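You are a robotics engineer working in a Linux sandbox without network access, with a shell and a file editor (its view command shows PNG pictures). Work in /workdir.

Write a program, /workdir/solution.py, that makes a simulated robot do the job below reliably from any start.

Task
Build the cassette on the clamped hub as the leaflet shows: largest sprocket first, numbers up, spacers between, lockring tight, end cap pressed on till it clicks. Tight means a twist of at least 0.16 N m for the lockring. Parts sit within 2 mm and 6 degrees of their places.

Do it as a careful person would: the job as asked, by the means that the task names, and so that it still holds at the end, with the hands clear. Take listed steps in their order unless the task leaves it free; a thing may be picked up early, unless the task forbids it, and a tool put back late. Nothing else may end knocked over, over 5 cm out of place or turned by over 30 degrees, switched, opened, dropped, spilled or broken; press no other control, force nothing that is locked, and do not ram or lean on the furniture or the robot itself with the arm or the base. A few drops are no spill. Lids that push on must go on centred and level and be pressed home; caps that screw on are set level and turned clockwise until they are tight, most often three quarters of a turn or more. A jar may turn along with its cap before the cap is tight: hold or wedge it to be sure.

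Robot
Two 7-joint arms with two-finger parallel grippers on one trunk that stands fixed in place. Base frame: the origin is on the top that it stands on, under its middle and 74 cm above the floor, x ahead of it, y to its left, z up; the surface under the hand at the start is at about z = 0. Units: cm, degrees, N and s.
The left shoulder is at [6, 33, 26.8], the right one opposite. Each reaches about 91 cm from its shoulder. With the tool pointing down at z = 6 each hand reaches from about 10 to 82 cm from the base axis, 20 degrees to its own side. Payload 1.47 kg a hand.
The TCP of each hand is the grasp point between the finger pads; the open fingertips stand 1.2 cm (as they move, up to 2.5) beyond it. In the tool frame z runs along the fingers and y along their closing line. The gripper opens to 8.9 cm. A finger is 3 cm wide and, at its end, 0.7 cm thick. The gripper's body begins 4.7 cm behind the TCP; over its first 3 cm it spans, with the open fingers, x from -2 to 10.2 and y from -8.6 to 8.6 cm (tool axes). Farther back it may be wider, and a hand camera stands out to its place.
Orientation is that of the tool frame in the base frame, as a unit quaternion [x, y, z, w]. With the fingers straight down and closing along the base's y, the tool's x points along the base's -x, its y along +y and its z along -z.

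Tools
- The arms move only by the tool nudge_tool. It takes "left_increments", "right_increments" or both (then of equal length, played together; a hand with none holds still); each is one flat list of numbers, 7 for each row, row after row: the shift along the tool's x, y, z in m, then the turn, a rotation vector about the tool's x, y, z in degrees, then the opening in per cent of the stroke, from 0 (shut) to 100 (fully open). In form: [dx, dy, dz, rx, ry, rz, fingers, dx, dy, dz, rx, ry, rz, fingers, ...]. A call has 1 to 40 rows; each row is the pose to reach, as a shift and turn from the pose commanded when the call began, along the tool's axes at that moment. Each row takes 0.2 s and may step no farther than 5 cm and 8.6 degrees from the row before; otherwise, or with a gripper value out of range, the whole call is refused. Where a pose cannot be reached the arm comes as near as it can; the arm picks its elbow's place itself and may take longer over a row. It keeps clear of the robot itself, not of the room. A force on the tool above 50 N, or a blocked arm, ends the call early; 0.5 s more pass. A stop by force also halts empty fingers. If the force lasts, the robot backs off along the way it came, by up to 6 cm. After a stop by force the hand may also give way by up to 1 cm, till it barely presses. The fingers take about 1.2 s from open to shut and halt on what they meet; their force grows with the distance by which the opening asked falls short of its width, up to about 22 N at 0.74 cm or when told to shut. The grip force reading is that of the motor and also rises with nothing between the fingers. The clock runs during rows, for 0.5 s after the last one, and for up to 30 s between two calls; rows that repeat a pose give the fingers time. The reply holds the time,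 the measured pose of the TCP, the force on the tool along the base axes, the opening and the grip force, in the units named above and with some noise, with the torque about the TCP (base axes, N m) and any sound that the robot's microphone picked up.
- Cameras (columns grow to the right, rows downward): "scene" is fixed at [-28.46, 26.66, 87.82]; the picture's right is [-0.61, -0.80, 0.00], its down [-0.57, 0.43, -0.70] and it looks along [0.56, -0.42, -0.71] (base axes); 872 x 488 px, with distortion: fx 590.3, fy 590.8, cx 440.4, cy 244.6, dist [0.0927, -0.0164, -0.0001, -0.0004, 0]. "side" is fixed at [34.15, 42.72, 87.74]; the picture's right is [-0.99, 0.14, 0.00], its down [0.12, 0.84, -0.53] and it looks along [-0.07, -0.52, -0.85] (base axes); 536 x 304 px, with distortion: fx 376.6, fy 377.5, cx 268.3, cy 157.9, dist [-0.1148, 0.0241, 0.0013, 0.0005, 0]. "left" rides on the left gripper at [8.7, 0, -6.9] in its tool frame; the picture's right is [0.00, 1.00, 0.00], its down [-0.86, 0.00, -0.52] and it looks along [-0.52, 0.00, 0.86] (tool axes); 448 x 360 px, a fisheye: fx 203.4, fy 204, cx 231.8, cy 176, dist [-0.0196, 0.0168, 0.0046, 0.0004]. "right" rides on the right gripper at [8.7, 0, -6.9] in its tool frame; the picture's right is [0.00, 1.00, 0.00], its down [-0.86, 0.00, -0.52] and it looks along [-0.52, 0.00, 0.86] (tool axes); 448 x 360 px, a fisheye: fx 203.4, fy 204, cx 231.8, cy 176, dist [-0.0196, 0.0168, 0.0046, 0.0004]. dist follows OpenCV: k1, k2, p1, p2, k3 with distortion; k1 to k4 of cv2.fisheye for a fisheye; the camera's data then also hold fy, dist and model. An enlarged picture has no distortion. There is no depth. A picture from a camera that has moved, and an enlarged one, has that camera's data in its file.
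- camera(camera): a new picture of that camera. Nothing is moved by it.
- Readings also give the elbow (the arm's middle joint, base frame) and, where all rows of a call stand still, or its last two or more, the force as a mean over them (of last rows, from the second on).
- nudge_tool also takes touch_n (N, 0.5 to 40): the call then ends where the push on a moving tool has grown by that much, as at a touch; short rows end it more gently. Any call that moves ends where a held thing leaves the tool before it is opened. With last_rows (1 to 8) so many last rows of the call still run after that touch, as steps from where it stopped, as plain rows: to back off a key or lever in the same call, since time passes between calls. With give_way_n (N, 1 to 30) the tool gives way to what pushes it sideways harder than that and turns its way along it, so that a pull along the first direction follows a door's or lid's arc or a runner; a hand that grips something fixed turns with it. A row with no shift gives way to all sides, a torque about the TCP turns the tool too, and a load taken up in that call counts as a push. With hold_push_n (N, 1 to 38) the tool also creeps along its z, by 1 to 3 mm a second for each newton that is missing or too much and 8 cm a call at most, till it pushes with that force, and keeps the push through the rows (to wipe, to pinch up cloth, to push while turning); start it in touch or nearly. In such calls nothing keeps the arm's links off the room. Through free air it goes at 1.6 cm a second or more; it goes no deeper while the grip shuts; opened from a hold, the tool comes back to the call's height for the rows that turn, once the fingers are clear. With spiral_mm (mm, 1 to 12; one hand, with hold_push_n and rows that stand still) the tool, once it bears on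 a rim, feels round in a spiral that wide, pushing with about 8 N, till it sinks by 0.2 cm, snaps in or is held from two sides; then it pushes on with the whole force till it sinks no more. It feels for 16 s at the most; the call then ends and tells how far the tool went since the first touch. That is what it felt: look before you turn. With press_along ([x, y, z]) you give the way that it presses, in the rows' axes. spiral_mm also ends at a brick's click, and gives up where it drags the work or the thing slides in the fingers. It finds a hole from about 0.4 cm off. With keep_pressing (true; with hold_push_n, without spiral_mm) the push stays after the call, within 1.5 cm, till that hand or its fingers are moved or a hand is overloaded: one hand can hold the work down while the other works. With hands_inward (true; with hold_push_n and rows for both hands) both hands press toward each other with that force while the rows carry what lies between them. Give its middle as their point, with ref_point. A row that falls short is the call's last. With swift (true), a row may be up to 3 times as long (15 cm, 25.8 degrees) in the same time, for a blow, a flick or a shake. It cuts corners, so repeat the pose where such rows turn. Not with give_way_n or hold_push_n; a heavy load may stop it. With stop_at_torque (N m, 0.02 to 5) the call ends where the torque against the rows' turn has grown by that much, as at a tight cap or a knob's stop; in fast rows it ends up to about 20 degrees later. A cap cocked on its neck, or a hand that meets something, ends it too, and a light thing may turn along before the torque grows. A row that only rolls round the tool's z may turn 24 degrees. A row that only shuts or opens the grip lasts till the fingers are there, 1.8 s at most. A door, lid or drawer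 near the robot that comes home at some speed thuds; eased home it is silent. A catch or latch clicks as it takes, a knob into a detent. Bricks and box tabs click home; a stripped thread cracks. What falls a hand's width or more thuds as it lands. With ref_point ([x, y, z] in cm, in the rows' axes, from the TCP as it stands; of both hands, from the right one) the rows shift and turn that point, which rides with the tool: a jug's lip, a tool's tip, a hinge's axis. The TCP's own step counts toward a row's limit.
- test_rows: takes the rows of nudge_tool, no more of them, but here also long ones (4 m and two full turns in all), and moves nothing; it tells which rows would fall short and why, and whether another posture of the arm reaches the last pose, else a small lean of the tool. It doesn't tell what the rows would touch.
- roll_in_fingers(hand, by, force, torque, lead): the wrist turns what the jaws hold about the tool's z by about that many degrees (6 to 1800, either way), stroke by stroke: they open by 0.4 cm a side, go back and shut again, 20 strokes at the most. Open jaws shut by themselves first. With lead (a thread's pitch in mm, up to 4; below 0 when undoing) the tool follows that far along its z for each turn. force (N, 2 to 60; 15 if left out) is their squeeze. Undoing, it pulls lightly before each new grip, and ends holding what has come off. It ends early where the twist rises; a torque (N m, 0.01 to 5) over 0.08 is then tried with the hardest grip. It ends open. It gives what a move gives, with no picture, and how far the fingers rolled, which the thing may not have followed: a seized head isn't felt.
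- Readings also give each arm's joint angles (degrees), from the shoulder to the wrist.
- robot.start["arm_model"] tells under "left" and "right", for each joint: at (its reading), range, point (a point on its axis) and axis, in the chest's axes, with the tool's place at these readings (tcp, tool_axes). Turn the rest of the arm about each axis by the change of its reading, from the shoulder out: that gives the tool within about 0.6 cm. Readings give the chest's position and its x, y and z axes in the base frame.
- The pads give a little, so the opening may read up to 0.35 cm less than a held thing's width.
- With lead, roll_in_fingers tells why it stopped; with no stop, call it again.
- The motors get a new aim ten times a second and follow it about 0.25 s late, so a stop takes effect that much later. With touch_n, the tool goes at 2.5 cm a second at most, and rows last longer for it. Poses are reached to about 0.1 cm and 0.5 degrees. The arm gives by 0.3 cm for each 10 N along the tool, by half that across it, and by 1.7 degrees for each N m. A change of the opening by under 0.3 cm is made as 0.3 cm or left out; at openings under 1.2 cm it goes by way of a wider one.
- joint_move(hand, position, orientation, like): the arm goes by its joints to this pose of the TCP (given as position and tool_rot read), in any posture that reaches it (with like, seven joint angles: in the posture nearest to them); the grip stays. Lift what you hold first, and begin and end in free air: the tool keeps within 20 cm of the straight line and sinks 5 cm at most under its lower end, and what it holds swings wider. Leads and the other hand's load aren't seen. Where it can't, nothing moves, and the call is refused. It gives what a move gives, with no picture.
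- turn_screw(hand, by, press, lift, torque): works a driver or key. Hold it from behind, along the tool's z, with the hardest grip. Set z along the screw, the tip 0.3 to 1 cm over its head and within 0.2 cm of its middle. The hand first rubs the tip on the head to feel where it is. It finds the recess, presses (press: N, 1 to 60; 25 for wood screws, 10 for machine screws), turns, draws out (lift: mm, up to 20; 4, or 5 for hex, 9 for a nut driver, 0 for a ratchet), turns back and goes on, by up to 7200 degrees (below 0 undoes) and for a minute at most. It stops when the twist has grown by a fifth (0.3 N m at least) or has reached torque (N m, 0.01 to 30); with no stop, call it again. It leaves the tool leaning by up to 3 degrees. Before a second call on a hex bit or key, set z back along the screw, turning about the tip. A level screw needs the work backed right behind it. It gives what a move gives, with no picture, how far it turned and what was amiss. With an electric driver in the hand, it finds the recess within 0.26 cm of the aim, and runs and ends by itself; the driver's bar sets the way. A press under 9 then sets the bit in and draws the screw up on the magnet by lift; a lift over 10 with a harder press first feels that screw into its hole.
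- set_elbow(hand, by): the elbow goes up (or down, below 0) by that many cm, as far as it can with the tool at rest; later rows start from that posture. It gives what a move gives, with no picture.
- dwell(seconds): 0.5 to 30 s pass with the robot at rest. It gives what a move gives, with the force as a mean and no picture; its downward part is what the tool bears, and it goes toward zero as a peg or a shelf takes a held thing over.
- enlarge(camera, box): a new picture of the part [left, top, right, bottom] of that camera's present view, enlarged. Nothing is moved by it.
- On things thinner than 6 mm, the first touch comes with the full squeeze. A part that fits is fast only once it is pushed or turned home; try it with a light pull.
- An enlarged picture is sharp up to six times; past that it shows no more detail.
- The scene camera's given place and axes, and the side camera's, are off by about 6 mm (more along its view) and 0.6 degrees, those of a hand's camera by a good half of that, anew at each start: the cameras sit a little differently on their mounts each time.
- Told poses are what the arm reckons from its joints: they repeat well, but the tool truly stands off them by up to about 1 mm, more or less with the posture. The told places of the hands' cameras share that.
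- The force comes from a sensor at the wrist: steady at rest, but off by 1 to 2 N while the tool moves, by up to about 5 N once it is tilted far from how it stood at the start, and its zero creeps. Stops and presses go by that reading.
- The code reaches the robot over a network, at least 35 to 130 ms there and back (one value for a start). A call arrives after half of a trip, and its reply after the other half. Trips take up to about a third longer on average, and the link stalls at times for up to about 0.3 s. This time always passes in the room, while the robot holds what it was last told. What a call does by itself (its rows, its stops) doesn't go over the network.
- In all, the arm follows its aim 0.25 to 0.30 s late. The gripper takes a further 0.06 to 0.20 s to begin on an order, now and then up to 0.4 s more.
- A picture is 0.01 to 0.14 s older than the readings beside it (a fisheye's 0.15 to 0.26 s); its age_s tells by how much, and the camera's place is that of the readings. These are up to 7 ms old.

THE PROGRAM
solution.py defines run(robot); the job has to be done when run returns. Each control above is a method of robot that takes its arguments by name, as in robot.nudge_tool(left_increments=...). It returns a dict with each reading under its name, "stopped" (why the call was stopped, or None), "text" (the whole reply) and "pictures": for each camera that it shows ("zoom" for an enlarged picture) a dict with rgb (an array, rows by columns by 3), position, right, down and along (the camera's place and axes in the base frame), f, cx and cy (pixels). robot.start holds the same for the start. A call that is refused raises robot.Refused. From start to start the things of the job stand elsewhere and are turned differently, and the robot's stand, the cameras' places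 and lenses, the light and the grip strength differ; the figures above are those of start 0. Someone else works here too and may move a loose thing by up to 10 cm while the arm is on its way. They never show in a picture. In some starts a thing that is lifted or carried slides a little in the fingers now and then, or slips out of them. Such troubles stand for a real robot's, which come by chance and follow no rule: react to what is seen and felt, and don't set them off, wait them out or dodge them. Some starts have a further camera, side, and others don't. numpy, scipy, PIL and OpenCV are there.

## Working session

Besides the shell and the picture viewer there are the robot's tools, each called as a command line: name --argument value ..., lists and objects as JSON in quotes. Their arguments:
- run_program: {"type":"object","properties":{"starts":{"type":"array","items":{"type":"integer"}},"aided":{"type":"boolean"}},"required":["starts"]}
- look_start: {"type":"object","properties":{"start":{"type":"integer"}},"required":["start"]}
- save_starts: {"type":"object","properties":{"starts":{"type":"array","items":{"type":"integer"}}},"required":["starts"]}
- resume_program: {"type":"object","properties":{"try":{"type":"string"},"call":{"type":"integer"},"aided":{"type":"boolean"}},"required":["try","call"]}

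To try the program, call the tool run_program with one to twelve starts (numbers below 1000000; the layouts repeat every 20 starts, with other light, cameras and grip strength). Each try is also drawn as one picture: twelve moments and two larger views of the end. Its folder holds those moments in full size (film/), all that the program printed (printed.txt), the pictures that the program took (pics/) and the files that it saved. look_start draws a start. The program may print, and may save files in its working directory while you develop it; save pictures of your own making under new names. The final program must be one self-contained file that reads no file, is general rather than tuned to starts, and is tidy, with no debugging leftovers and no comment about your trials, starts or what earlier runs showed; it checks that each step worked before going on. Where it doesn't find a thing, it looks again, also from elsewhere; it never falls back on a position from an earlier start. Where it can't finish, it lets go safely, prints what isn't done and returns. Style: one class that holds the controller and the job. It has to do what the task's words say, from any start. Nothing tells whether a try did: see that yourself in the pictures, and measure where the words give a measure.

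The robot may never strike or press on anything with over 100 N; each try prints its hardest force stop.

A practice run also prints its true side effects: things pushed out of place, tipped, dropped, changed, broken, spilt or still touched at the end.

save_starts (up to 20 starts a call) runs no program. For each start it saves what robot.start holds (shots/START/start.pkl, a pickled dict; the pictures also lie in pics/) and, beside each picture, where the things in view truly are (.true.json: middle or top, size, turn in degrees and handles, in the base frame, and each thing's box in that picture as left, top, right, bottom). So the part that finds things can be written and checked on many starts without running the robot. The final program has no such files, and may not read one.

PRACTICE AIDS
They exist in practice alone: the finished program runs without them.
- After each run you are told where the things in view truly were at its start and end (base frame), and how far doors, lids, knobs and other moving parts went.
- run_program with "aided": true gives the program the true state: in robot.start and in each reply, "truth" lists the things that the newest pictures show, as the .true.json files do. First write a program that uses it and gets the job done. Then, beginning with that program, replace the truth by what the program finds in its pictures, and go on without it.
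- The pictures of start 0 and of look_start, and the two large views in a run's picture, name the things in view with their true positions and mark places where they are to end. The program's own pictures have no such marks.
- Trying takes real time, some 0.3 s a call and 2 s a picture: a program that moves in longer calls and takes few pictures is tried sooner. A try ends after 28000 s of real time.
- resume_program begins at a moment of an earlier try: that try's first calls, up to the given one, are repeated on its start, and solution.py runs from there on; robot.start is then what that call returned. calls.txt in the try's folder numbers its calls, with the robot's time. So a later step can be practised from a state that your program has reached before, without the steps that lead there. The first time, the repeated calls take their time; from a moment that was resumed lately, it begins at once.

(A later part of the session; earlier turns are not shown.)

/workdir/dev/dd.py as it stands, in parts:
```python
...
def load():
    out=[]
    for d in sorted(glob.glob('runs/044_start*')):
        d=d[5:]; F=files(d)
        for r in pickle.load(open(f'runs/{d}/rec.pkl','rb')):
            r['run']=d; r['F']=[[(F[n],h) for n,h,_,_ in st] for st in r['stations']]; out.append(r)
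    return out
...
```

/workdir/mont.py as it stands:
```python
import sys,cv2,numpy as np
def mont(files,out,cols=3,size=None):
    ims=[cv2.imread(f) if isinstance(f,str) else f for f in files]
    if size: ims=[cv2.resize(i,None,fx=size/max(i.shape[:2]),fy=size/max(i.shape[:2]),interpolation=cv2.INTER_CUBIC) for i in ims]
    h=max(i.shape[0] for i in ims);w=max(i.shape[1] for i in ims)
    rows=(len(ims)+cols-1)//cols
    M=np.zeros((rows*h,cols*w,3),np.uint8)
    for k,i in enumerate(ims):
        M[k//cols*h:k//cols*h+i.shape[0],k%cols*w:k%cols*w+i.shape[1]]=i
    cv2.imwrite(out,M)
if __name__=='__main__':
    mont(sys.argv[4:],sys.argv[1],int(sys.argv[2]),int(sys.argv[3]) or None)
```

View /workdir/v/b.png

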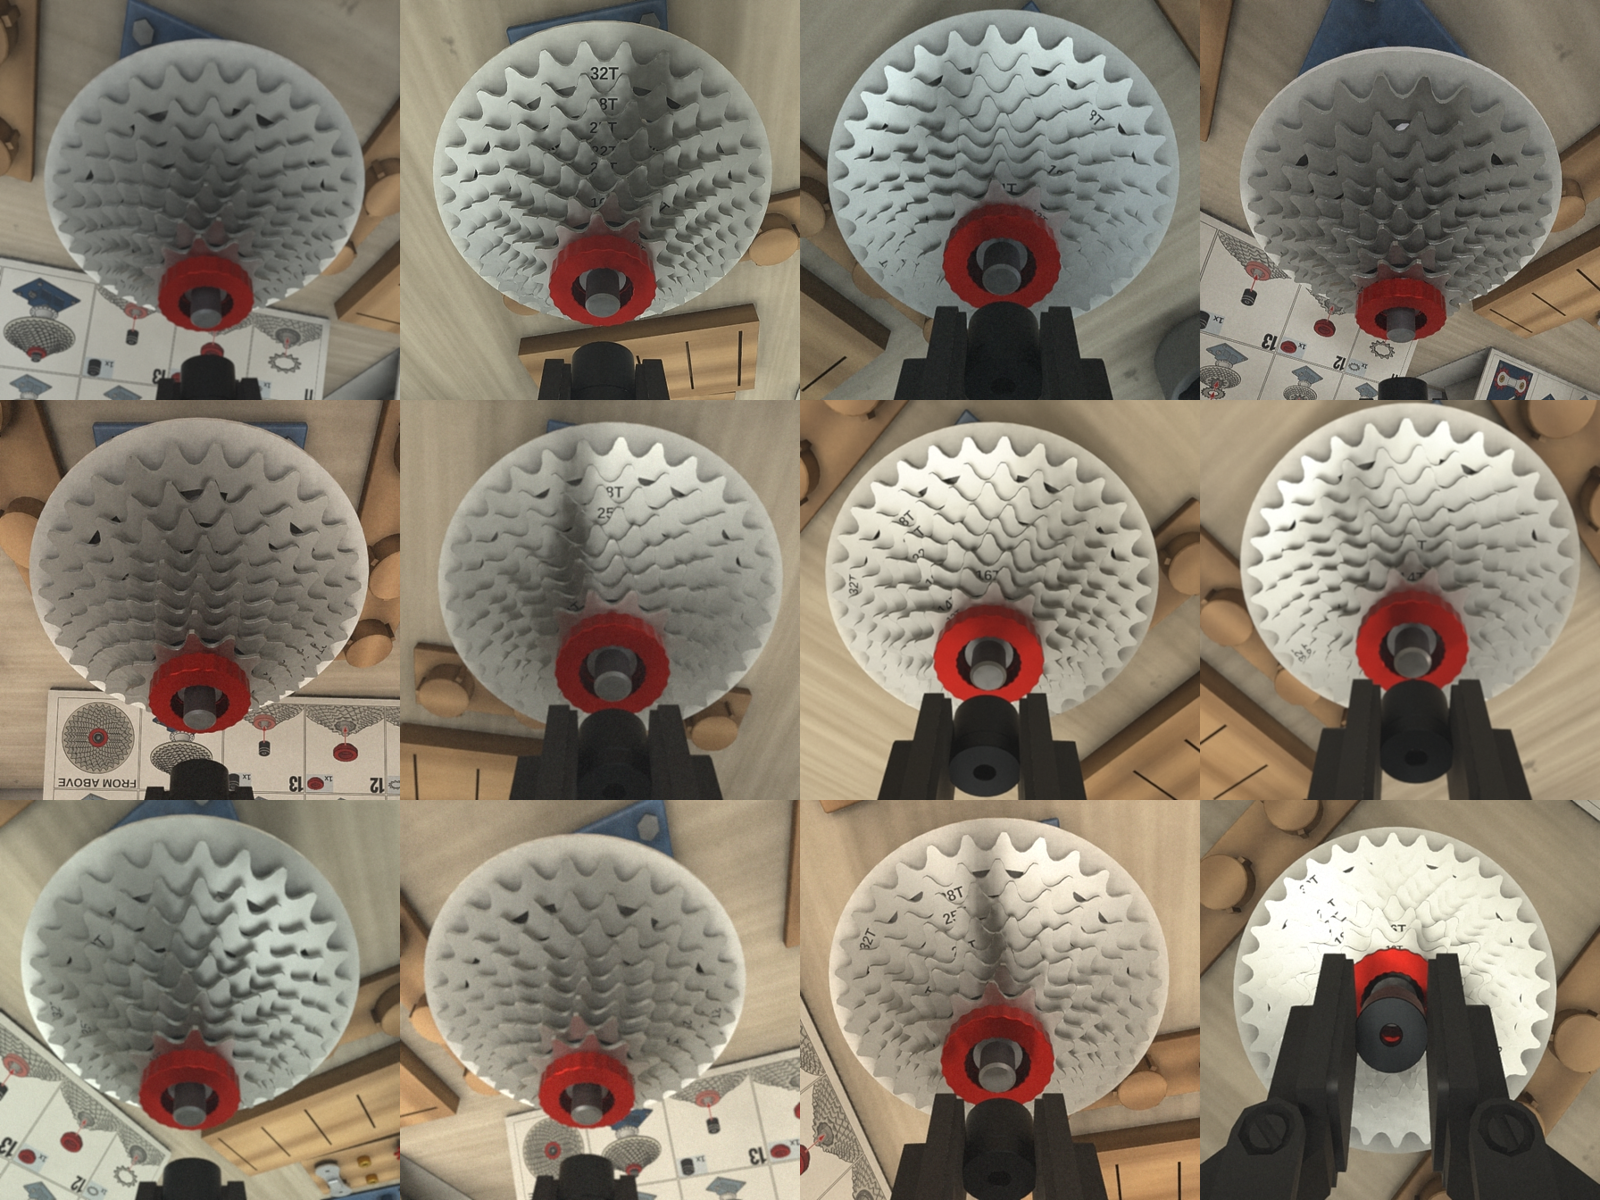

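```bash
cd /workdir; python3 mont.py v/c.png 3 600 $(for s in $(seq 300 311); do ls runs/053_start$s/film/11_*.png; done)
```

```text
(no output)
```

View /workdir/v/c.png

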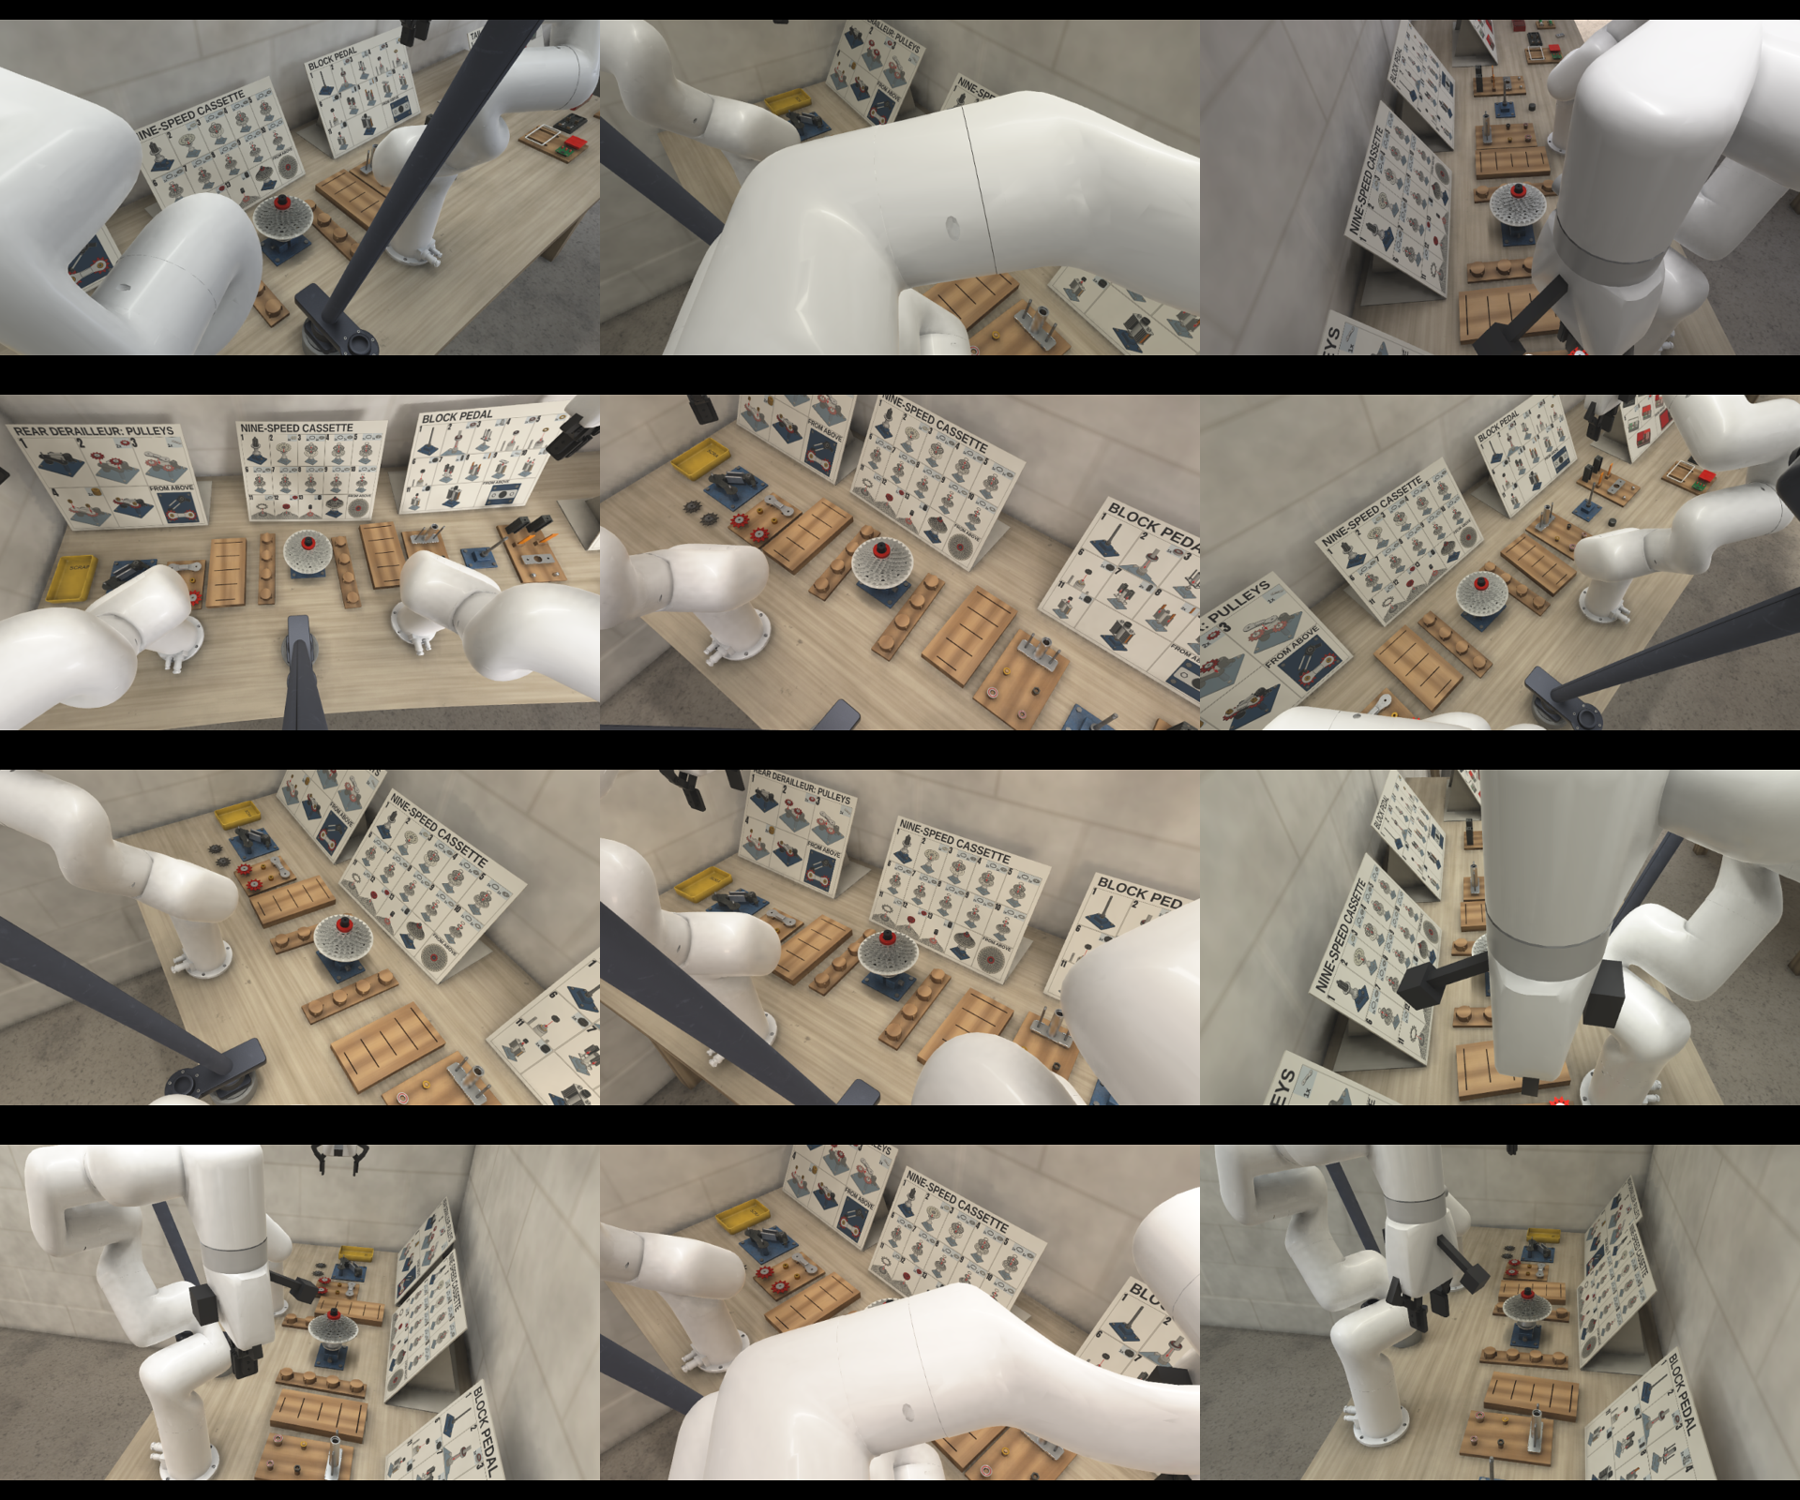

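```bash
cd /workdir; awk -F'[][]' '$2>=885 && $2<=1010' runs/053_start301/log.txt | cut -c1-230 | head -70
```

```text
[885] glide left [22.75, 14.88, 29.76] err [0.02, 0.02, -0.04] w 8.84 F [-0.5, 0.1, 0.4]  []
[886] loose lockring [([13.7, 11.2, 1.5], 1.0)]
[886] ease 0
[886] send {'left': 31, 'right': 0}
[886] jm left [25.55, 46.69, 44.29] [-35.0, -40.0, 0.0, 115.0, 0.0, 105.0, -98.9] dq 1.3 None
[888] glide right [25.55, -46.69, 44.29] err [0.0, 0.04, -0.04] w 5.33 F [0.3, -0.2, 0.5]  []
[890] route right 3.5 17 3
[890] jm right [38.11, -22.26, 34.02] [0.42, -20.22, 21.5, 116.63, -5.09, 91.88, 21.47] dq 0.4 None
[892] jm right [17.64, 4.79, 21.44] [35.54, -0.35, 43.21, 118.17, -10.18, 78.86, 16.23] dq 0.23 None
[894] jm right [13.67, 11.21, 10.82] [25.83, 10.59, 54.94, 130.88, -12.58, 43.68, 29.48] dq 1.54 None
[896] glide right [13.67, 11.21, 10.82] err [0.02, -0.05, -0.0] w 5.33 F [0.0, -0.2, 0.2]  []
[897] glide right [13.67, 11.21, 6.82] err [-0.01, -0.01, -0.04] w 5.33 F [0.0, -0.2, 0.5]  []
[898] take lockring right 0 60 [13.63, 11.12, 1.45] [-0.04, -0.09, 0.05] 0.94
[898] glide right [13.63, 11.12, 6.88] err [-0.02, -0.02, 0.01] w 5.33 F [0.1, -0.2, 0.4]  []
[899] glide right [13.63, 11.12, 2.88] err [-0.06, -0.03, 0.0] w 5.33 F [0.1, -0.1, 0.5]  []
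[902] glide right [13.63, 11.12, 2.88] err [-0.05, -0.02, 0.01] w 0.0 F [0.0, -0.1, 0.5]  []
[904] LOST right [13.58, 11.1, 2.89] 0.0 None 
[904] TROUBLE lockring the right hand has lost its part
[904] glide right [13.63, 11.12, 8.88] err [-0.02, 0.04, -0.02] w 1.6 F [0.0, -0.4, 0.1]  []
[906] route right 3.5 17 4
[906] jm right [18.11, 8.07, 11.0] [28.04, 7.37, 48.24, 131.22, -14.31, 48.89, 33.3] dq 0.94 None
[907] jm right [26.69, -16.0, 18.36] [10.4, -16.02, 67.01, 147.1, -34.93, 83.08, 33.8] dq 0.98 None
[908] jm right [25.55, -46.69, 44.29] [-35.0, -40.0, 0.0, 115.0, 0.0, 105.0, 31.8] dq 0.6 None
[910] STEP lockring
[910] send {'left': 0, 'right': 0}
[910] glide left [25.55, 46.69, 44.29] err [0.0, -0.02, -0.02] w 8.84 F [-0.6, 0.1, 0.2]  []
[911] jm left [28.01, 25.29, 29.19] [-17.16, -46.96, -1.6, 150.09, 34.61, 93.54, -122.64] dq 3.56 None
[913] glide left [28.01, 25.29, 29.19] err [0.03, -0.01, 0.03] w 8.84 F [-0.3, 0.1, 0.4]  []
[914] loose lockring [([15.4, 4.1, -0.0], 1.0)]
[914] ease 0
[914] send {'left': 0, 'right': 0}
[914] glide left [28.01, 25.29, 29.19] err [0.03, -0.01, 0.03] w 5.36 F [-0.4, 0.0, 0.4]  []
[916] route left 3.5 17 3
[916] jm left [24.4, 8.22, 26.11] [25.47, -39.36, 9.1, 148.0, 31.53, 71.75, -91.28] dq 0.73 None
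[917] jm left [15.81, 4.78, 10.82] [42.73, -25.37, 30.25, 160.12, 18.23, 43.62, -62.89] dq 0.75 None
[919] glide left [15.81, 4.78, 10.82] err [0.03, 0.03, 0.01] w 5.36 F [-0.3, 0.1, 0.3]  []
[920] glide left [15.81, 4.78, 6.82] err [-0.04, 0.04, 0.02] w 5.36 F [-0.7, 0.1, 0.0]  []
[921] take lockring left 0 240 [15.94, 4.64, 1.48] [0.13, -0.14, 0.08] 1.0
[921] glide left [15.94, 4.64, 6.9] err [-0.0, 0.06, 0.03] w 5.36 F [-0.5, 0.1, 0.3]  []
[922] glide left [15.94, 4.64, 2.9] err [-0.0, 0.05, -0.0] w 5.36 F [-0.5, 0.0, 0.4]  []
[924] glide left [15.94, 4.64, 2.9] err [-0.0, 0.05, 0.01] w 3.8 F [-0.4, -0.1, 0.6]  []
[926] glide left [15.94, 4.64, 3.9] err [0.02, 0.02, -0.0] w 3.8 F [-0.4, 0.0, -0.1]  []
[928] glide left [15.94, 4.64, 4.4] err [0.01, 0.03, -0.02] w 3.8 F [-0.3, 0.2, -0.3]  []
[929] glide left [15.94, 4.64, 8.4] err [-0.04, -0.02, 0.05] w 3.8 F [-0.6, 0.1, -0.1]  []
[930] route left 3.5 17 3
[930] jm left [23.18, 4.28, 21.95] [35.83, -33.2, 24.2, 147.6, 8.86, 58.12, -89.33] dq 1.3 None
[932] jm left [30.86, 11.06, 23.42] [29.47, -27.91, 10.5, 141.81, 5.37, 65.79, -83.43] dq 0.27 None
[933] glide left [30.86, 11.06, 23.42] err [0.03, -0.05, -0.0] w 3.8 F [-0.5, -0.2, -0.3]  []
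[934] glide left [30.86, 11.06, 20.92] err [-0.05, 0.01, -0.0] w 3.8 F [-0.4, 0.2, 0.2]  []
[934] in hand lockring slide [-0.04, -0.09, 0.08] [-0.1, 0.27] 1.0
[934] stack [0.01, 0.02, -0.01] 0.42
[934] glide left [30.77, 11.08, 18.5] err [0.01, 0.05, -0.01] w 3.8 F [-0.4, 0.0, 0.2]  []
[936] glide left [30.77, 11.08, 17.1] err [0.03, 0.01, 0.37] w 3.8 F [0.1, 0.1, 0.6] stopped in row 8 (left hand): the force on the tool changed by as much []
[938] thread [0.03, 0.01, 0.37] 0.6
[938] thread [0.03, 0.01, 0.37] 0.6
[938] glide left [30.8, 11.09, 17.47] err [0.0, 0.0, -0.01] w 4.68 F [-0.2, 0.4, 0.2]  []
[939] glide left [30.8, 11.09, 20.5] err [-0.02, 0.04, -0.04] w 4.68 F [-0.5, 0.2, 0.1]  []
[940] jm left [25.55, 46.69, 44.29] [-35.0, -40.0, 0.0, 115.0, 0.0, 105.0, -83.2] dq 0.9 None
[942] glide left [25.55, 46.69, 44.29] err [0.0, -0.03, 0.01] w 5.2 F [-0.4, 0.2, 0.1]  []
[943] jm left [30.86, 11.06, 22.0] [7.51, -31.09, 30.01, 143.2, 16.51, 65.31, -113.23] dq 2.29 None
[945] glide left [30.86, 11.06, 22.0] err [0.01, -0.03, -0.04] w 5.2 F [-0.5, 0.3, 0.0]  []
[946] glide left [30.86, 11.06, 20.0] err [-0.01, -0.02, -0.03] w 5.2 F [-0.5, 0.2, 0.2]  []
[947] stack [-0.02, -0.02, -0.01] 0.44
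[947] glide left [30.85, 11.05, 17.62] err [-0.01, 0.02, 0.02] w 5.2 F [-0.6, 0.1, 0.4]  []
[1001] roll 720.0 None : 5 [30.78, 11.04, 17.44]
[1001] glide left [30.85, 11.05, 17.42] err [-0.0, 0.08, 0.02] w 5.17 F [-0.7, 0.1, 0.4]  []
```

```bash
cd /workdir; awk -F'[][]' '$2>=820 && $2<=1060' runs/053_start307/log.txt | grep -v ' jm ' | cut -c1-200 | head -110
```

```text
[820] route right 3.5 17 3
[827] in hand 8 slide [0.01, 0.02, -0.02] [0.02, 0.2, -0.14] 0.56
[827] stack [0.02, -0.03, 0.08] 0.43
[827] glide left [35.88, 15.88, 18.47] err [-0.07, 0.02, -0.03] w 6.07 F [-0.4, 0.1, 0.7]  []
[829] in hand 8 slide [0.01, 0.05, 0.0] [0.1, 0.07, 0.07] 0.62
[829] stack [0.07, -0.07, 0.11] 0.41
[829] glide left [35.94, 15.9, 16.67] err [0.02, 0.01, 0.01] w 6.07 F [-0.3, 0.1, 0.5]  []
[831] glide left [35.94, 15.9, 15.48] err [0.03, -0.01, 0.53] w 6.07 F [-0.8, 0.4, 1.1] stopped in row 6 (left hand): the force on the tool changed by as much []
[833] thread [0.04, -0.01, 0.53] 0.49
[833] glide left [35.97, 15.89, 16.01] err [-0.08, 0.01, -0.37] w 6.07 F [-0.4, 0.8, 1.5] stopped in row 3 (left hand): it sank and bears again, or is held from []
[840] thread [-0.04, -0.0, 0.16] 0.49
[840] glide left [35.89, 15.9, 15.64] err [0.0, 0.0, -0.01] w 6.89 F [-0.3, 0.0, 0.5]  []
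[842] glide left [35.89, 15.9, 22.0] err [-0.01, -0.02, 0.0] w 6.89 F [-0.3, 0.1, 0.5]  []
[843] glide left [35.89, 15.9, 22.0] err [0.0, -0.01, 0.0] w 3.89 F [-0.3, 0.1, 0.4]  []
[845] glide left [35.91, 15.92, 22.0] err [-0.02, -0.03, 0.0] w 3.89 F [-0.3, 0.1, 0.3]  []
[846] glide left [35.91, 15.92, 18.41] err [0.0, -0.03, -0.01] w 3.89 F [-0.5, -0.3, 0.8]  []
[847] glide left [35.91, 15.92, 16.07] err [-0.01, 0.05, 0.28] w 3.89 F [-0.4, 0.1, 1.6] stopped in row 7 (left hand): the force on the tool changed by as much []
[849] press 14.02 -0.08 None
[849] glide left [35.9, 15.97, 20.0] err [0.02, -0.04, 0.02] w 3.89 F [-0.4, 0.4, 0.4]  []
[850] STEP spacer 8
[850] ease 0
[850] send {'left': 140, 'right': 140}
[850] glide left [35.9, 15.97, 20.0] err [0.02, -0.05, 0.0] w 5.09 F [-0.3, 0.3, 0.3]  []
[854] route left 3.5 17 3
[858] glide left [36.7, 2.73, 12.39] err [-0.03, -0.01, 0.04] w 5.09 F [-0.3, 0.2, 0.6]  []
[858] glide left [36.41, 4.39, 8.77] err [-0.01, -0.0, 0.05] w 5.09 F [-0.2, 0.4, 0.7]  []
[860] take pegged spacer left -25 280 [36.16, 5.9, 2.78] [0.01, 0.06, -0.07] 0.92
[860] glide left [36.41, 4.45, 8.7] err [-0.02, -0.06, -0.03] w 5.09 F [-0.3, 0.2, 0.7]  []
[861] glide left [36.12, 6.11, 5.08] err [-0.0, -0.01, -0.05] w 5.09 F [-0.3, 0.2, 0.7]  []
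[863] glide left [36.12, 6.11, 5.08] err [0.01, -0.02, -0.03] w 4.13 F [-0.3, 0.3, 0.9]  []
[865] glide left [36.12, 6.11, 6.08] err [0.02, -0.0, -0.06] w 4.13 F [-0.5, 0.4, 0.5]  []
[867] glide left [36.12, 6.11, 6.58] err [-0.01, 0.02, -0.01] w 4.13 F [-0.2, 0.1, 0.4]  []
[868] glide left [36.41, 4.45, 10.2] err [0.02, -0.04, -0.01] w 4.13 F [-0.4, 0.3, 0.5]  []
[869] route left 3.5 17 3
[873] glide left [35.8, 16.11, 22.89] err [-0.02, -0.01, -0.02] w 4.13 F [0.0, 0.3, 0.7]  []
[874] glide left [35.8, 16.11, 20.39] err [0.05, -0.06, -0.01] w 4.13 F [-0.6, 0.5, 0.5]  []
[876] in hand spacer slide [-0.03, -0.01, -0.04] [0.14, -0.29] 0.82
[876] stack [0.09, -0.13, 0.06] 0.39
[876] glide left [35.87, 16.06, 17.54] err [-0.03, -0.05, -0.04] w 4.13 F [-0.5, 0.1, 0.5]  []
[877] glide left [35.87, 16.06, 16.52] err [-0.02, -0.06, 0.25] w 4.13 F [-0.3, 0.4, 1.4] stopped in row 7 (left hand): the force on the tool changed by as much []
[879] thread [-0.02, -0.06, 0.25] 0.6
[879] thread [-0.02, -0.06, 0.25] 0.6
[879] glide left [35.85, 16.0, 16.77] err [0.0, 0.01, -0.01] w 5.04 F [-0.1, 0.2, 0.7]  []
[881] glide left [35.85, 16.0, 20.5] err [-0.01, -0.01, 0.03] w 5.04 F [-0.4, 0.4, 0.4]  []
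[882] stack [0.1, -0.13, 0.04] 0.38
[882] spacer shows free 14.32 [0.19, -0.05, -0.09] 31 0.65
[882] glide left [35.85, 16.0, 20.5] err [-0.01, -0.01, 0.01] w 7.03 F [-0.4, 0.4, 0.4]  []
[883] route left 3.5 17 3
[886] glide left [35.91, 15.92, 22.0] err [0.04, -0.0, 0.01] w 7.03 F [-0.2, 0.5, 0.3]  []
[887] glide left [35.91, 15.92, 20.5] err [-0.02, 0.03, 0.02] w 7.03 F [-0.1, 0.4, 0.2]  []
[888] stack [0.05, -0.03, 0.06] 0.38
[888] glide left [35.93, 15.91, 16.62] err [-0.02, 0.04, -0.01] w 7.03 F [0.0, 0.4, 0.6]  []
[890] glide left [35.93, 15.91, 16.62] err [-0.01, 0.05, -0.01] w 4.32 F [-0.1, 0.4, 0.7]  []
[892] glide left [35.93, 15.91, 16.62] err [-0.01, 0.06, -0.03] w 4.32 F [-0.1, 0.2, 0.6]  []
[895] glide left [35.93, 15.91, 16.62] err [-0.01, 0.06, -0.04] w 4.08 F [-0.2, 0.5, 0.5]  []
[896] hangs 4.08
[896] glide left [35.93, 15.91, 16.62] err [0.04, -0.03, -0.03] w 5.47 F [-0.1, 0.5, 0.7]  []
[897] glide left [35.91, 15.92, 20.5] err [-0.03, 0.02, 0.03] w 5.47 F [-0.4, 0.3, 0.5]  []
[898] stack [0.05, -0.03, 0.07] 0.39
[898] spacer shows free 14.35 [0.03, 0.15, 0.0] 38 0.63
[898] glide left [35.91, 15.92, 20.5] err [-0.03, 0.01, 0.01] w 6.96 F [-0.3, 0.2, 0.4]  []
[900] route left 3.5 17 3
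[903] glide left [35.91, 15.92, 22.0] err [-0.01, 0.04, -0.02] w 6.96 F [-0.1, 0.3, 0.4]  []
[904] glide left [35.91, 15.92, 20.5] err [0.05, -0.0, 0.0] w 6.96 F [-0.3, 0.3, 0.5]  []
[905] stack [0.01, -0.01, 0.03] 0.47
[905] glide left [35.91, 15.92, 16.59] err [0.04, 0.0, -0.0] w 6.96 F [-0.4, 0.1, 0.4]  []
[907] glide left [35.91, 15.92, 16.59] err [0.03, 0.0, -0.0] w 4.37 F [-0.4, 0.2, 0.3]  []
[909] glide left [35.91, 15.92, 16.59] err [0.04, 0.0, -0.01] w 4.37 F [-0.3, 0.3, 0.4]  []
[912] glide left [35.91, 15.92, 16.59] err [0.04, -0.01, 0.11] w 3.67 F [-0.8, 0.5, 2.7]  []
[913] hangs 3.67
[913] glide left [35.91, 15.92, 16.59] err [0.05, 0.01, -0.02] w 5.52 F [-0.3, 0.3, 0.6]  []
[915] glide left [35.91, 15.92, 20.5] err [-0.02, 0.05, 0.05] w 5.52 F [-0.4, 0.2, 0.1]  []
[916] stack [0.04, 0.02, 0.02] 0.44
[916] spacer shows free 14.3 [-0.16, 0.24, 0.0] 35 0.23
[916] glide left [35.91, 15.92, 20.5] err [-0.01, 0.05, 0.04] w 3.89 F [-0.2, 0.3, 0.2]  []
[918] glide left [35.91, 15.92, 22.0] err [0.01, -0.02, -0.01] w 3.91 F [-0.3, 0.1, 0.0]  []
[919] glide left [35.91, 15.92, 18.41] err [0.05, -0.0, 0.04] w 3.89 F [-0.5, 0.4, 0.4]  []
[920] glide left [35.91, 15.92, 16.33] err [0.13, -0.01, 0.27] w 3.91 F [-1.1, 0.5, 1.8] stopped in row 7 (left hand): the force on the tool changed by as much []
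[922] press 14.28 -0.09 None
[922] glide left [36.04, 15.91, 20.0] err [-0.07, 0.05, 0.01] w 3.91 F [-0.4, 0.0, 0.2]  []
[924] glide left [36.04, 15.91, 20.0] err [-0.06, 0.06, 0.0] w 7.01 F [-0.4, 0.0, 0.1]  []
[925] route left 3.5 17 3
[928] glide left [35.91, 15.92, 22.0] err [0.01, -0.01, 0.01] w 7.01 F [0.1, 0.1, 0.4]  []
[929] glide left [35.91, 15.92, 20.5] err [0.04, -0.01, 0.05] w 7.01 F [-0.2, 0.1, 0.4]  []
[930] stack [-0.02, 0.02, 0.07] 0.38
[930] glide left [35.9, 15.93, 16.64] err [0.05, 0.04, 0.0] w 7.01 F [-0.4, 0.0, 0.5]  []
[932] glide left [35.9, 15.93, 16.64] err [0.05, 0.04, 0.0] w 4.27 F [-0.3, 0.1, 0.5]  []
[934] glide left [35.9, 15.93, 16.64] err [0.05, 0.04, -0.01] w 4.27 F [-0.3, 0.3, 0.5]  []
[937] glide left [35.9, 15.93, 16.64] err [0.05, 0.04, 0.0] w 4.15 F [-0.1, 0.3, 0.7]  []
[938] hangs 4.15
[938] glide left [35.9, 15.93, 16.64] err [0.05, 0.04, 0.0] w 5.45 F [-0.3, 0.3, 0.4]  []
[939] glide left [35.91, 15.92, 20.5] err [-0.02, 0.05, 0.05] w 5.45 F [-0.2, 0.5, 0.2]  []
[940] stack [0.0, 0.0, 0.06] 0.39
[940] spacer shows free 14.34 [-0.36, -0.05, 0.0] 38 0.42
[940] TROUBLE spacer 8 the spacer does not go home
[943] STEP spacer 8
[943] glide left [25.55, 46.69, 44.29] err [0.02, 0.02, -0.0] w 6.96 F [-0.1, 0.2, 0.2]  []
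[946] glide left [35.91, 15.92, 22.0] err [0.06, 0.02, -0.02] w 6.96 F [-0.2, 0.2, 0.2]  []
[947] glide left [35.91, 15.92, 20.5] err [0.0, 0.04, 0.03] w 6.96 F [-0.2, 0.3, 0.6]  []
[948] stack [0.05, 0.01, 0.03] 0.42
[948] glide left [35.93, 15.93, 16.59] err [-0.0, 0.02, -0.01] w 6.96 F [-0.1, 0.3, 0.4]  []
[950] glide left [35.93, 15.93, 16.59] err [-0.01, 0.02, -0.01] w 4.37 F [-0.1, 0.2, 0.4]  []
[952] glide left [35.93, 15.93, 16.59] err [-0.0, 0.02, -0.02] w 4.37 F [-0.1, 0.2, 0.4]  []
[955] glide left [35.93, 15.93, 16.59] err [-0.0, 0.02, -0.03] w 4.13 F [-0.1, 0.3, 0.4]  []
[956] hangs 4.13
[956] glide left [35.93, 15.93, 16.59] err [-0.0, 0.02, -0.03] w 5.47 F [-0.3, 0.2, 0.3]  []
[957] glide left [35.91, 15.92, 20.5] err [-0.05, 0.01, 0.03] w 5.47 F [-0.3, 0.2, 0.2]  []
[958] stack [0.05, 0.01, 0.02] 0.42
[958] spacer shows free 14.3 [0.06, -0.02, 0.0] 34 0.97
[958] STEP 12-tooth sprocket
```

```bash
cd /workdir; python3 mont.py v/b.png 5 380 $(python3 dev/pic_at.py runs/053_start307 882.9 898.9 916.9 940.9 958.9); python3 dev/pic_at.py runs/053_start307 882.9 898.9 916.9 940.9 958.9; cat dev/pic_at.py
```

```text
runs/053_start307/pics/693_zoom.png runs/053_start307/pics/708_zoom.png runs/053_start307/pics/724_zoom.png runs/053_start307/pics/746_zoom.png runs/053_start307/pics/761_zoom.png import sys,re,glob,os
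d=sys.argv[1]
calls=[l.split() for l in open(d+'/calls.txt') if l[0].isdigit()]
pics=sorted(glob.glob(d+'/pics/*_zoom.png'),key=lambda p:int(os.path.basename(p).split('_')[0]))
en=[float(c[1]) for c in calls if c[3]=='enlarge']
for t in sys.argv[2:]:
    i=min(range(len(en)),key=lambda i:abs(en[i]-float(t)))
    print(pics[i],end=' ')
```

View /workdir/v/b.png

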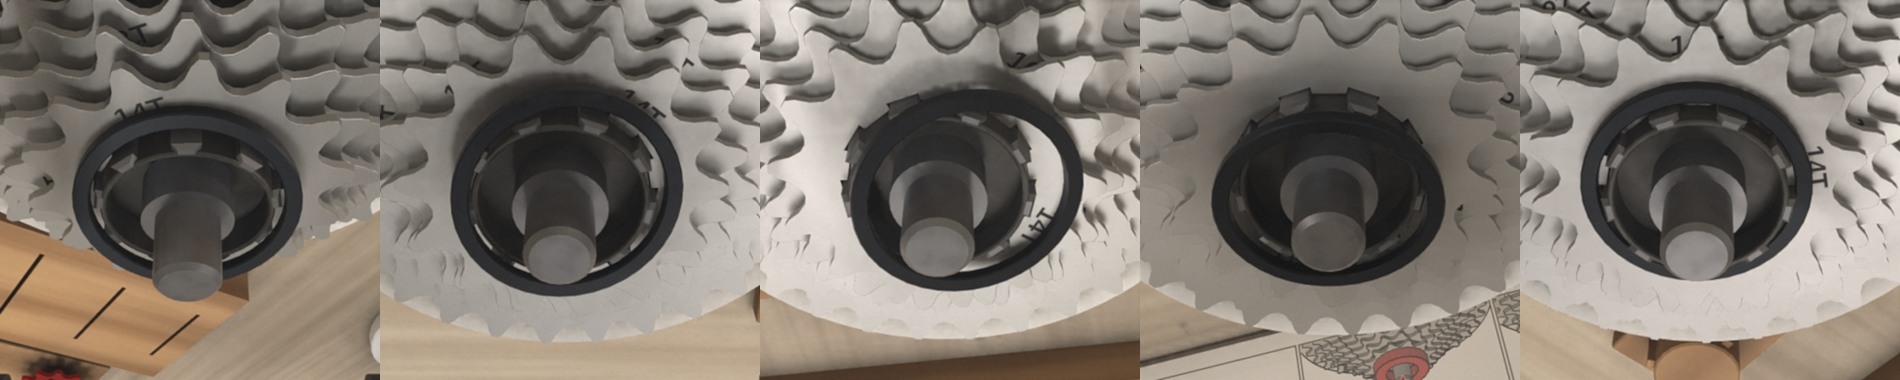

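```bash
cd /workdir; cat mk.sh; cat dev/x47.py; cat dev/xp.py; grep -l crack runs/05[0-3]*/log.txt; cat src/p2_init.py | head -50; cat src/pb_job.py
```

```text
#!/bin/bash
cd /workdir; cat src/p*.py > dev/sol.py; cat dev/sol.py "$@" > solution.py; python3 -m py_compile solution.py

class Drop(CassetteBuilder):
    mode=None
    def drop(self,hand):
        p,ax=self.aim[hand]; d=self.dice; self.log('DROP',self.mode,p); self.mode=None
        self.glide(hand,[(p+level(d.normal(0,.2,2),0),turn(d.normal(0,2,3),1)@ax)])
        self.missed=self.pose(hand)[0]
        self.let_go(hand,min(8.9,self.width(hand)+1.2)); self.glide(hand,[self.aim[hand]],rest=5); raise RuntimeError('dropped')
    def pick(self,hand,track,*a):
        super().pick(hand,track,*a)
        if self.mode=='top': self.drop(hand)
    def hop(self,hand,q):
        if self.mode=='carry' and not self.opening[hand]:
            q0=self.joints(hand); super().hop(hand,q0+(q-q0)*self.dice.uniform(.25,.9)); self.drop(hand)
        return super().hop(hand,q)
    def glide(self,hand,poses,**o):
        p,ax=self.aim[hand]; g=poses[-1][0]
        if self.mode=='hub' and not self.opening[hand] and g[2]<p[2]-2.3 and g[2]>13 and np.linalg.norm((g-self.hub)[:2])<8:
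            super().glide(hand,[(p+(g-p)*self.dice.uniform(0,.8),ax)]); self.drop(hand)
        return super().glide(hand,poses,**o)
    def on_trouble(self):
        T={}
        for cam in ('scene',self.nearer_hand()):
            for t in self.robot.camera(camera=cam).get('truth',[]): T[(t['name'],*t['centre'])]=t
        near=lambda t: np.linalg.norm(np.array(t['centre'][:2])-self.hub[:2])
        def odd(t):
            n=t['name']
            if 'spacer' in n: return not (t['tilt']<2 and (abs(t['centre'][2]-2.7)<.15 or near(t)<.2))
            if 'lockring' in n or 'cap' in n: return t['tilt']>2 or t['centre'][2]>3
            return ('sprocket' in n or 'guard' in n) and abs(t['tilt']-90)>5 and not (t['tilt']<1 and t['centre'][2]>10 and near(t)<.2)
        self.log('ODD',' '.join(f"{t['name'].replace('shiny ','').replace('sprocket','')[:13]}{t['centre']}t{t['tilt']}" for t in T.values() if odd(t)).replace(', ',','))
def run(robot):
    c=Drop(robot); d=c.dice=np.random.default_rng(int(abs(robot.start['left_position'][0]*1000+robot.start['right_position'][1]*77)))
    drops=plan(d)
    for n,(name,step) in enumerate(c.steps()[:NSTEPS]):
        c.mode=drops.get(n)
        ok=c.persist(name,step); c.checkpoint(20-n)
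        if n in drops: c.truth_log('step')
        if not ok: break
    c.clear_hands(); print('END',name,ok,drops)

NSTEPS=6
def plan(d):
    m=lambda: str(d.choice(['top','carry'],p=[.5,.5]))
    return {n:m() for n in (1,2,3,5)}
class CassetteBuilder:
    def __init__(self, robot):
        self.robot = robot
        self.reading = robot.start
        self.rng = np.random.default_rng(1)
        self.aim = {hand: self.pose(hand) for hand in HANDS}
        self.opening = {hand: STROKE for hand in HANDS}
        self.load = {hand: NO_LOAD for hand in HANDS}
        self.source = {}
        self.heard = ""
        self.mount = {hand: np.zeros(6) for hand in HANDS}
        self.wide = []
        self.searches = 0
        self.attempt = 0
        self.hub = None
        self.axis = {}
        self.phase = 0.0
        self.racks = {}
        self.racked = {}
        self.spacers = []
        self.missed = None
        self.cloud = np.zeros((0, 3))
        self.stacked = {}
        self.placed = set()
        self.boxes = self.room(np.array([26.0, -14, 0]), clutter=TALLEST)

    def log(self, *items):  #DBG
        print(f"[{self.reading['t']:.0f}]", *[np.round(i, 2).tolist() if isinstance(i, (np.ndarray, float, np.floating)) else i for i in items], file=open("log.txt", "a"))  #DBG

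    @staticmethod
    def room(hub, clutter=3.0, ease=0):
        """Boxes round the bench top, the leaflets that lean behind the hub, the kits to both sides and the walls."""
        lean, square = turn([0, 1, 0], 33), np.eye(3)
        return [(hub + [0, 0, -40], square, np.array([150, 150, 40])),
                (hub + [10, 0, 0], square, np.array([26, 150, clutter])),
                (hub + [14 + ease, 0, 0] + lean @ [10, 0, 15], lean, np.array([10, 150, 15])),
                (hub + [3, -60, -ease], square, np.array([10, 25, 11])),
                (hub + [3, 56, -ease], square, np.array([10, 20, 8])),
                (hub + [83, 0, 0], square, np.array([50, 150, 150])),
                (hub + [0, 125, 0], square, np.array([150, 50, 150])),
                (hub + [0, -135, 0], square, np.array([150, 50, 150])),
                (hub + [0, 0, 135], square, np.array([150, 150, 50]))]

    def drums(self):
        """Cylinders round the hub, its stack and the racked plates: (middle, axis, radius, half height)."""
        drums = [(p, axes[:, 2], PLATES[k][1], 0.1) for k, (p, axes) in self.racked.items()]
        if self.hub is not None:
            drums += [(level(self.hub, 8.0), UP, 1.8, 8.0)]
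            drums += [(level(self.hub, 5.5), UP, 7.1 if self.stacked else 3.3, 5.5)]
            drums += [(level(self.hub, 12.0), UP, 4.5, 0.8)] * (len(self.stacked) > 6)

    # ------------------------------------------------------------------ the job

    def clear_hands(self):
        """Draws both hands clear of the work and puts down whatever they hold."""
        for hand in sorted(HANDS, key=lambda hand: not self.opening[hand]):
            with suppress(RuntimeError, self.robot.Refused):
                if not self.opening[hand] and self.clearance(hand, self.joints(hand))[0] < 2:
                    self.shift(hand, 5 * UP, step=1.5)
                    self.log('lifted clear')  #DBG
                if not self.opening[hand] and hand in self.source:
                    self.put_back(hand)
            with suppress(RuntimeError, self.robot.Refused):
                if not self.opening[hand]:
                    self.lay_down(hand)
            with suppress(RuntimeError, self.robot.Refused):
                self.back_off(hand)
                self.park(hand)

    def persist(self, name, step):
        """Tries a step until it has worked; tells whether it did."""
        for self.attempt in range(10):
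            try:
                self.log('STEP', name)  #DBG
                step()
                return True
            except (RuntimeError, self.robot.Refused) as trouble:
                print(f"{name}: {trouble}")
                self.log('TROUBLE', name, trouble)  #DBG
                self.on_trouble()  #DBG
                self.clear_hands()
        return False

    def on_trouble(self):  #DBG
        self.truth_log('trouble')  #DBG

    def truth_log(self, tag):  #DBG
        if 'truth' not in self.robot.start: return  #DBG
        T = {}  #DBG
        for cam in ('scene', self.nearer_hand()) if tag == 'trouble' else (self.nearer_hand(),):  #DBG
            T.update({(t['name'], *t['centre']): {**t, 'name': t['name'].replace('shiny ', '').replace('-tooth sprocket', '').replace('sprocket ', '')} for t in self.robot.camera(camera=cam).get('truth', [])})  #DBG
        near = lambda t: np.linalg.norm(np.array(t['centre'][:2]) - self.hub[:2])  #DBG
        if self.hub is not None: self.log('TRUTH', tag, ' '.join(f"{t['name'][:12]}:{t['centre'][2]}" + (f"(d{near(t):.1f},t{t['tilt']})" if t['tilt'] > 1 or near(t) > .17 else '') for t in sorted(T.values(), key=lambda t: t['centre'][2]) if near(t) < 5))  #DBG
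        if tag == 'trouble': self.log('ALL', ' '.join(f"{t['name'][:12]}{t['centre']}t{t['tilt']}" for t in T.values()).replace(', ', ','))  #DBG

    def steps(self):
        steps = [("survey", self.survey)]
        for k, (teeth, _) in enumerate(PLATES):
            steps.append((f"{teeth}-tooth sprocket" if teeth else "spoke guard", partial(self.fit_plate, k)))
            if 0 < k < len(PLATES) - 1:
                steps.append((f"spacer {k}", partial(self.fit_spacer, k)))
        return steps + [("lockring", self.fit_lockring), ("end cap", self.fit_cap)]

    def build(self):
        steps = self.steps()
        while steps and self.persist(*steps[0]):
            steps.pop(0)
            self.checkpoint(len(steps))  #DBG
            if len(steps) % 2 and 2 < len(steps) < 19: self.truth_log('step')  #DBG
        self.clear_hands()
        print("Not done: " + ", ".join(name for name, _ in steps) if steps else "The cassette is built.")

    def checkpoint(self, n):  #DBG
        import pickle  #DBG
        d = {k: v for k, v in self.__dict__.items() if k not in ('robot', 'reading', 'log', 'wide')}  #DBG
        d['last'] = {k: v for k, v in self.reading.items() if k not in ('pictures', 'truth')}  #DBG
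        d['first'] = {**d['last'], 'pictures': {h: {**self.robot.start['pictures'][h], 'rgb': np.zeros((360, 448, 0), np.uint8)} for h in HANDS}}  #DBG
        pickle.dump(d, open(f'left{n}.pkl', 'wb'))  #DBG


def run(robot):
    CassetteBuilder(robot).build()
```

```bash
cd /workdir; cat dev/off.py; cat dev/ed.py; python3 - <<'E'
import json,glob,pickle
for s in range(20):
    st=pickle.load(open(f'shots/{s}/start.pkl','rb'))
    print(s, st['left_position'], st['right_position'], st['left_elbow'], st['right_elbow'])
E
```

```text
import sys,glob,json,pickle,time,os; sys.path.insert(0,'/workdir/dev'); sys.path.insert(0,'/workdir'); os.chdir('/workdir')
os.system('cat src/p*.py > dev/sol.py')
from sol import *
from true import TRUE
from mont import mont
np.set_printoptions(precision=2,suppress=True,linewidth=200)
class Fake:
    class Refused(Exception): pass
    def __init__(s,n): s.start=pickle.load(open(f'shots/{n%20}/start.pkl','rb'))
def ctl(n=0):
    c=CassetteBuilder(Fake(n)); c.log=lambda *a: print(*[np.round(i,2) if isinstance(i,(float,np.ndarray)) else i for i in a]); return c
def pic(f,hand='left'):
    j=json.load(open(f[:-4]+'.json')); j['rgb']=cv2.imread(f)[:,:,::-1].copy(); p=CassetteBuilder.develop(hand,j); p['rgb']=j['rgb']; p['file']=f; return p
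def files(d): return sorted(glob.glob(f'runs/{d}/pics/*_zoom.png'),key=lambda f:int(os.path.basename(f).split('_')[0]))
def draw(c,p,shapes,k=2,col=(0,255,0)):
    im=cv2.resize(p['rgb'][:,:,::-1],None,fx=k,fy=k,interpolation=cv2.INTER_CUBIC)
    for s in shapes:
        for a,b in (c.project(p,s)+.5)*k-.5:
            if np.isfinite([a,b]).all() and np.abs([a,b]).max()<1e4:
                a,b=a*.75+b*.25,a*.25+b*.75; cv2.line(im,tuple(int(v*16) for v in a),tuple(int(v*16) for v in b),col,1,cv2.LINE_AA,4)
    return im
def state(run,name):
    s=pickle.load(open(f'runs/{run}/{name}.pkl','rb')); c=ctl(0); c.robot.start=s.pop('first'); c.__dict__.update(s); c.reading=s['last']; return c
def why(c,hand,track,width,n=150):
    for m,(p,ax) in enumerate(track):
        q=c.rng.uniform([-120, -70, -120, 40, -170, 0, -170], [120, 90, 120, 170, 170, 150, 170],(n,7))
        q,ok=c.inverse(hand,p,ax,q,50); q=q[ok]
        q=q[np.minimum(q - JOINT_RANGE[:, 0], JOINT_RANGE[:, 1] - q).min(1)>13] if len(q) else q
        if not len(q): print('  ',m,'no ik'); continue
        g=c.clearance(hand,q,width,m>0,REST); b=g.argmax(); ce,r,link=c.balls(hand,q[b],width); k=(link>=2)&((link<8)|(m==0))
        bx=[]
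        for middle,axes,half in c.boxes:
            out=np.abs((ce[0,k]-middle)@axes)-half; bx.append((np.linalg.norm(np.maximum(out,0),axis=1)+np.minimum(out.max(1),0)-r[k]).min())
        print('  ',m,len(q),g[b].round(1),q[b].round(),'col',drum_gap(ce[:,link>=3],r[link>=3],COLUMNS).round(1),'drums',drum_gap(ce[:,k],r[k],c.drums()).round(1),'box',np.round(bx,1))

def at(d,t,n=1):
    """zoom pictures of a run taken at about time t"""
    T=[float(l.split()[1]) for l in open(f'runs/{d}/calls.txt') if 'enlarge' in l]; F=files(d)
    return [f for f,x in zip(F,T) if t-1.0<x<t+1.0]
def _f(f): return '/workdir/src/'+f+('' if f.endswith('.py') else '.py')
def sub(f,a,b):
    f=_f(f); s=open(f).read(); assert s.count(a)==1,(f,a,s.count(a)); open(f,'w').write(s.replace(a,b))
def between(f,a,b,new):
    f=_f(f); s=open(f).read(); i=s.index(a); j=s.index(b,i+1) if b else len(s); open(f,'w').write(s[:i]+new+s[j:])
0 [31.64, -5.13, 39.35] [33.83, -46.78, 37.93] [8.21, 29.61, 56.31] [0.5, -21.89, 53.91]
1 [34.72, 18.17, 42.9] [34.13, -19.15, 38.04] [3.11, 43.0, 54.7] [2.21, -45.61, 53.52]
2 [46.21, 2.46, 37.58] [34.39, -36.23, 39.35] [13.2, 28.27, 55.3] [-2.31, -19.11, 51.78]
3 [31.83, -3.81, 36.59] [36.51, -47.09, 45.08] [7.09, 30.62, 56.49] [4.09, -24.4, 55.19]
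4 [38.12, 26.22, 42.98] [38.29, -8.06, 43.39] [5.69, 48.19, 52.39] [5.89, -32.9, 56.59]
5 [31.91, -2.75, 40.13] [33.55, -43.2, 44.94] [7.11, 30.69, 56.5] [0.19, -22.82, 54.19]
6 [33.15, 20.87, 42.58] [37.68, -10.86, 34.12] [2.9, 46.6, 53.1] [4.49, -37.71, 56.21]
7 [38.0, 26.42, 35.88] [37.4, -11.7, 34.37] [4.81, 50.9, 50.61] [4.29, -38.49, 56.01]
8 [58.35, 8.95, 34.81] [34.29, -31.14, 40.22] [22.0, 29.69, 51.7] [2.72, -53.3, 48.4]
9 [37.68, 10.75, 36.16] [35.69, -16.07, 41.41] [4.49, 37.11, 56.21] [4.89, -42.9, 54.91]
10 [45.67, 7.71, 40.66] [34.15, -19.18, 40.3] [10.79, 29.99, 55.99] [3.5, -46.01, 53.49]
11 [37.85, 10.12, 35.99] [32.96, -21.25, 37.52] [4.51, 36.41, 56.31] [0.98, -47.51, 52.3]
12 [39.16, 0.74, 41.48] [36.16, -44.94, 37.43] [9.61, 29.49, 56.1] [0.99, -22.3, 54.12]
13 [31.87, -3.56, 39.42] [30.32, -43.95, 38.81] [7.29, 30.41, 56.4] [-2.21, -19.4, 51.99]
14 [35.34, 17.01, 42.97] [36.63, -13.9, 38.26] [2.5, 40.61, 55.39] [4.1, -40.31, 55.59]
15 [37.72, 10.63, 38.76] [34.33, -18.69, 34.44] [3.69, 35.19, 56.39] [1.6, -45.38, 53.5]
16 [31.53, -5.56, 37.47] [35.12, -38.3, 44.15] [8.19, 29.62, 56.3] [-0.29, -21.5, 53.51]
17 [46.29, 1.01, 37.46] [27.58, -27.79, 43.27] [13.8, 27.6, 55.01] [-2.18, -50.48, 49.4]
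18 [32.9, 21.32, 37.03] [38.33, -8.03, 37.42] [1.5, 48.19, 52.01] [5.18, -34.21, 56.5]
19 [32.0, -1.38, 43.67] [36.22, -46.49, 36.24] [7.2, 30.8, 56.51] [1.4, -22.8, 54.38]
```

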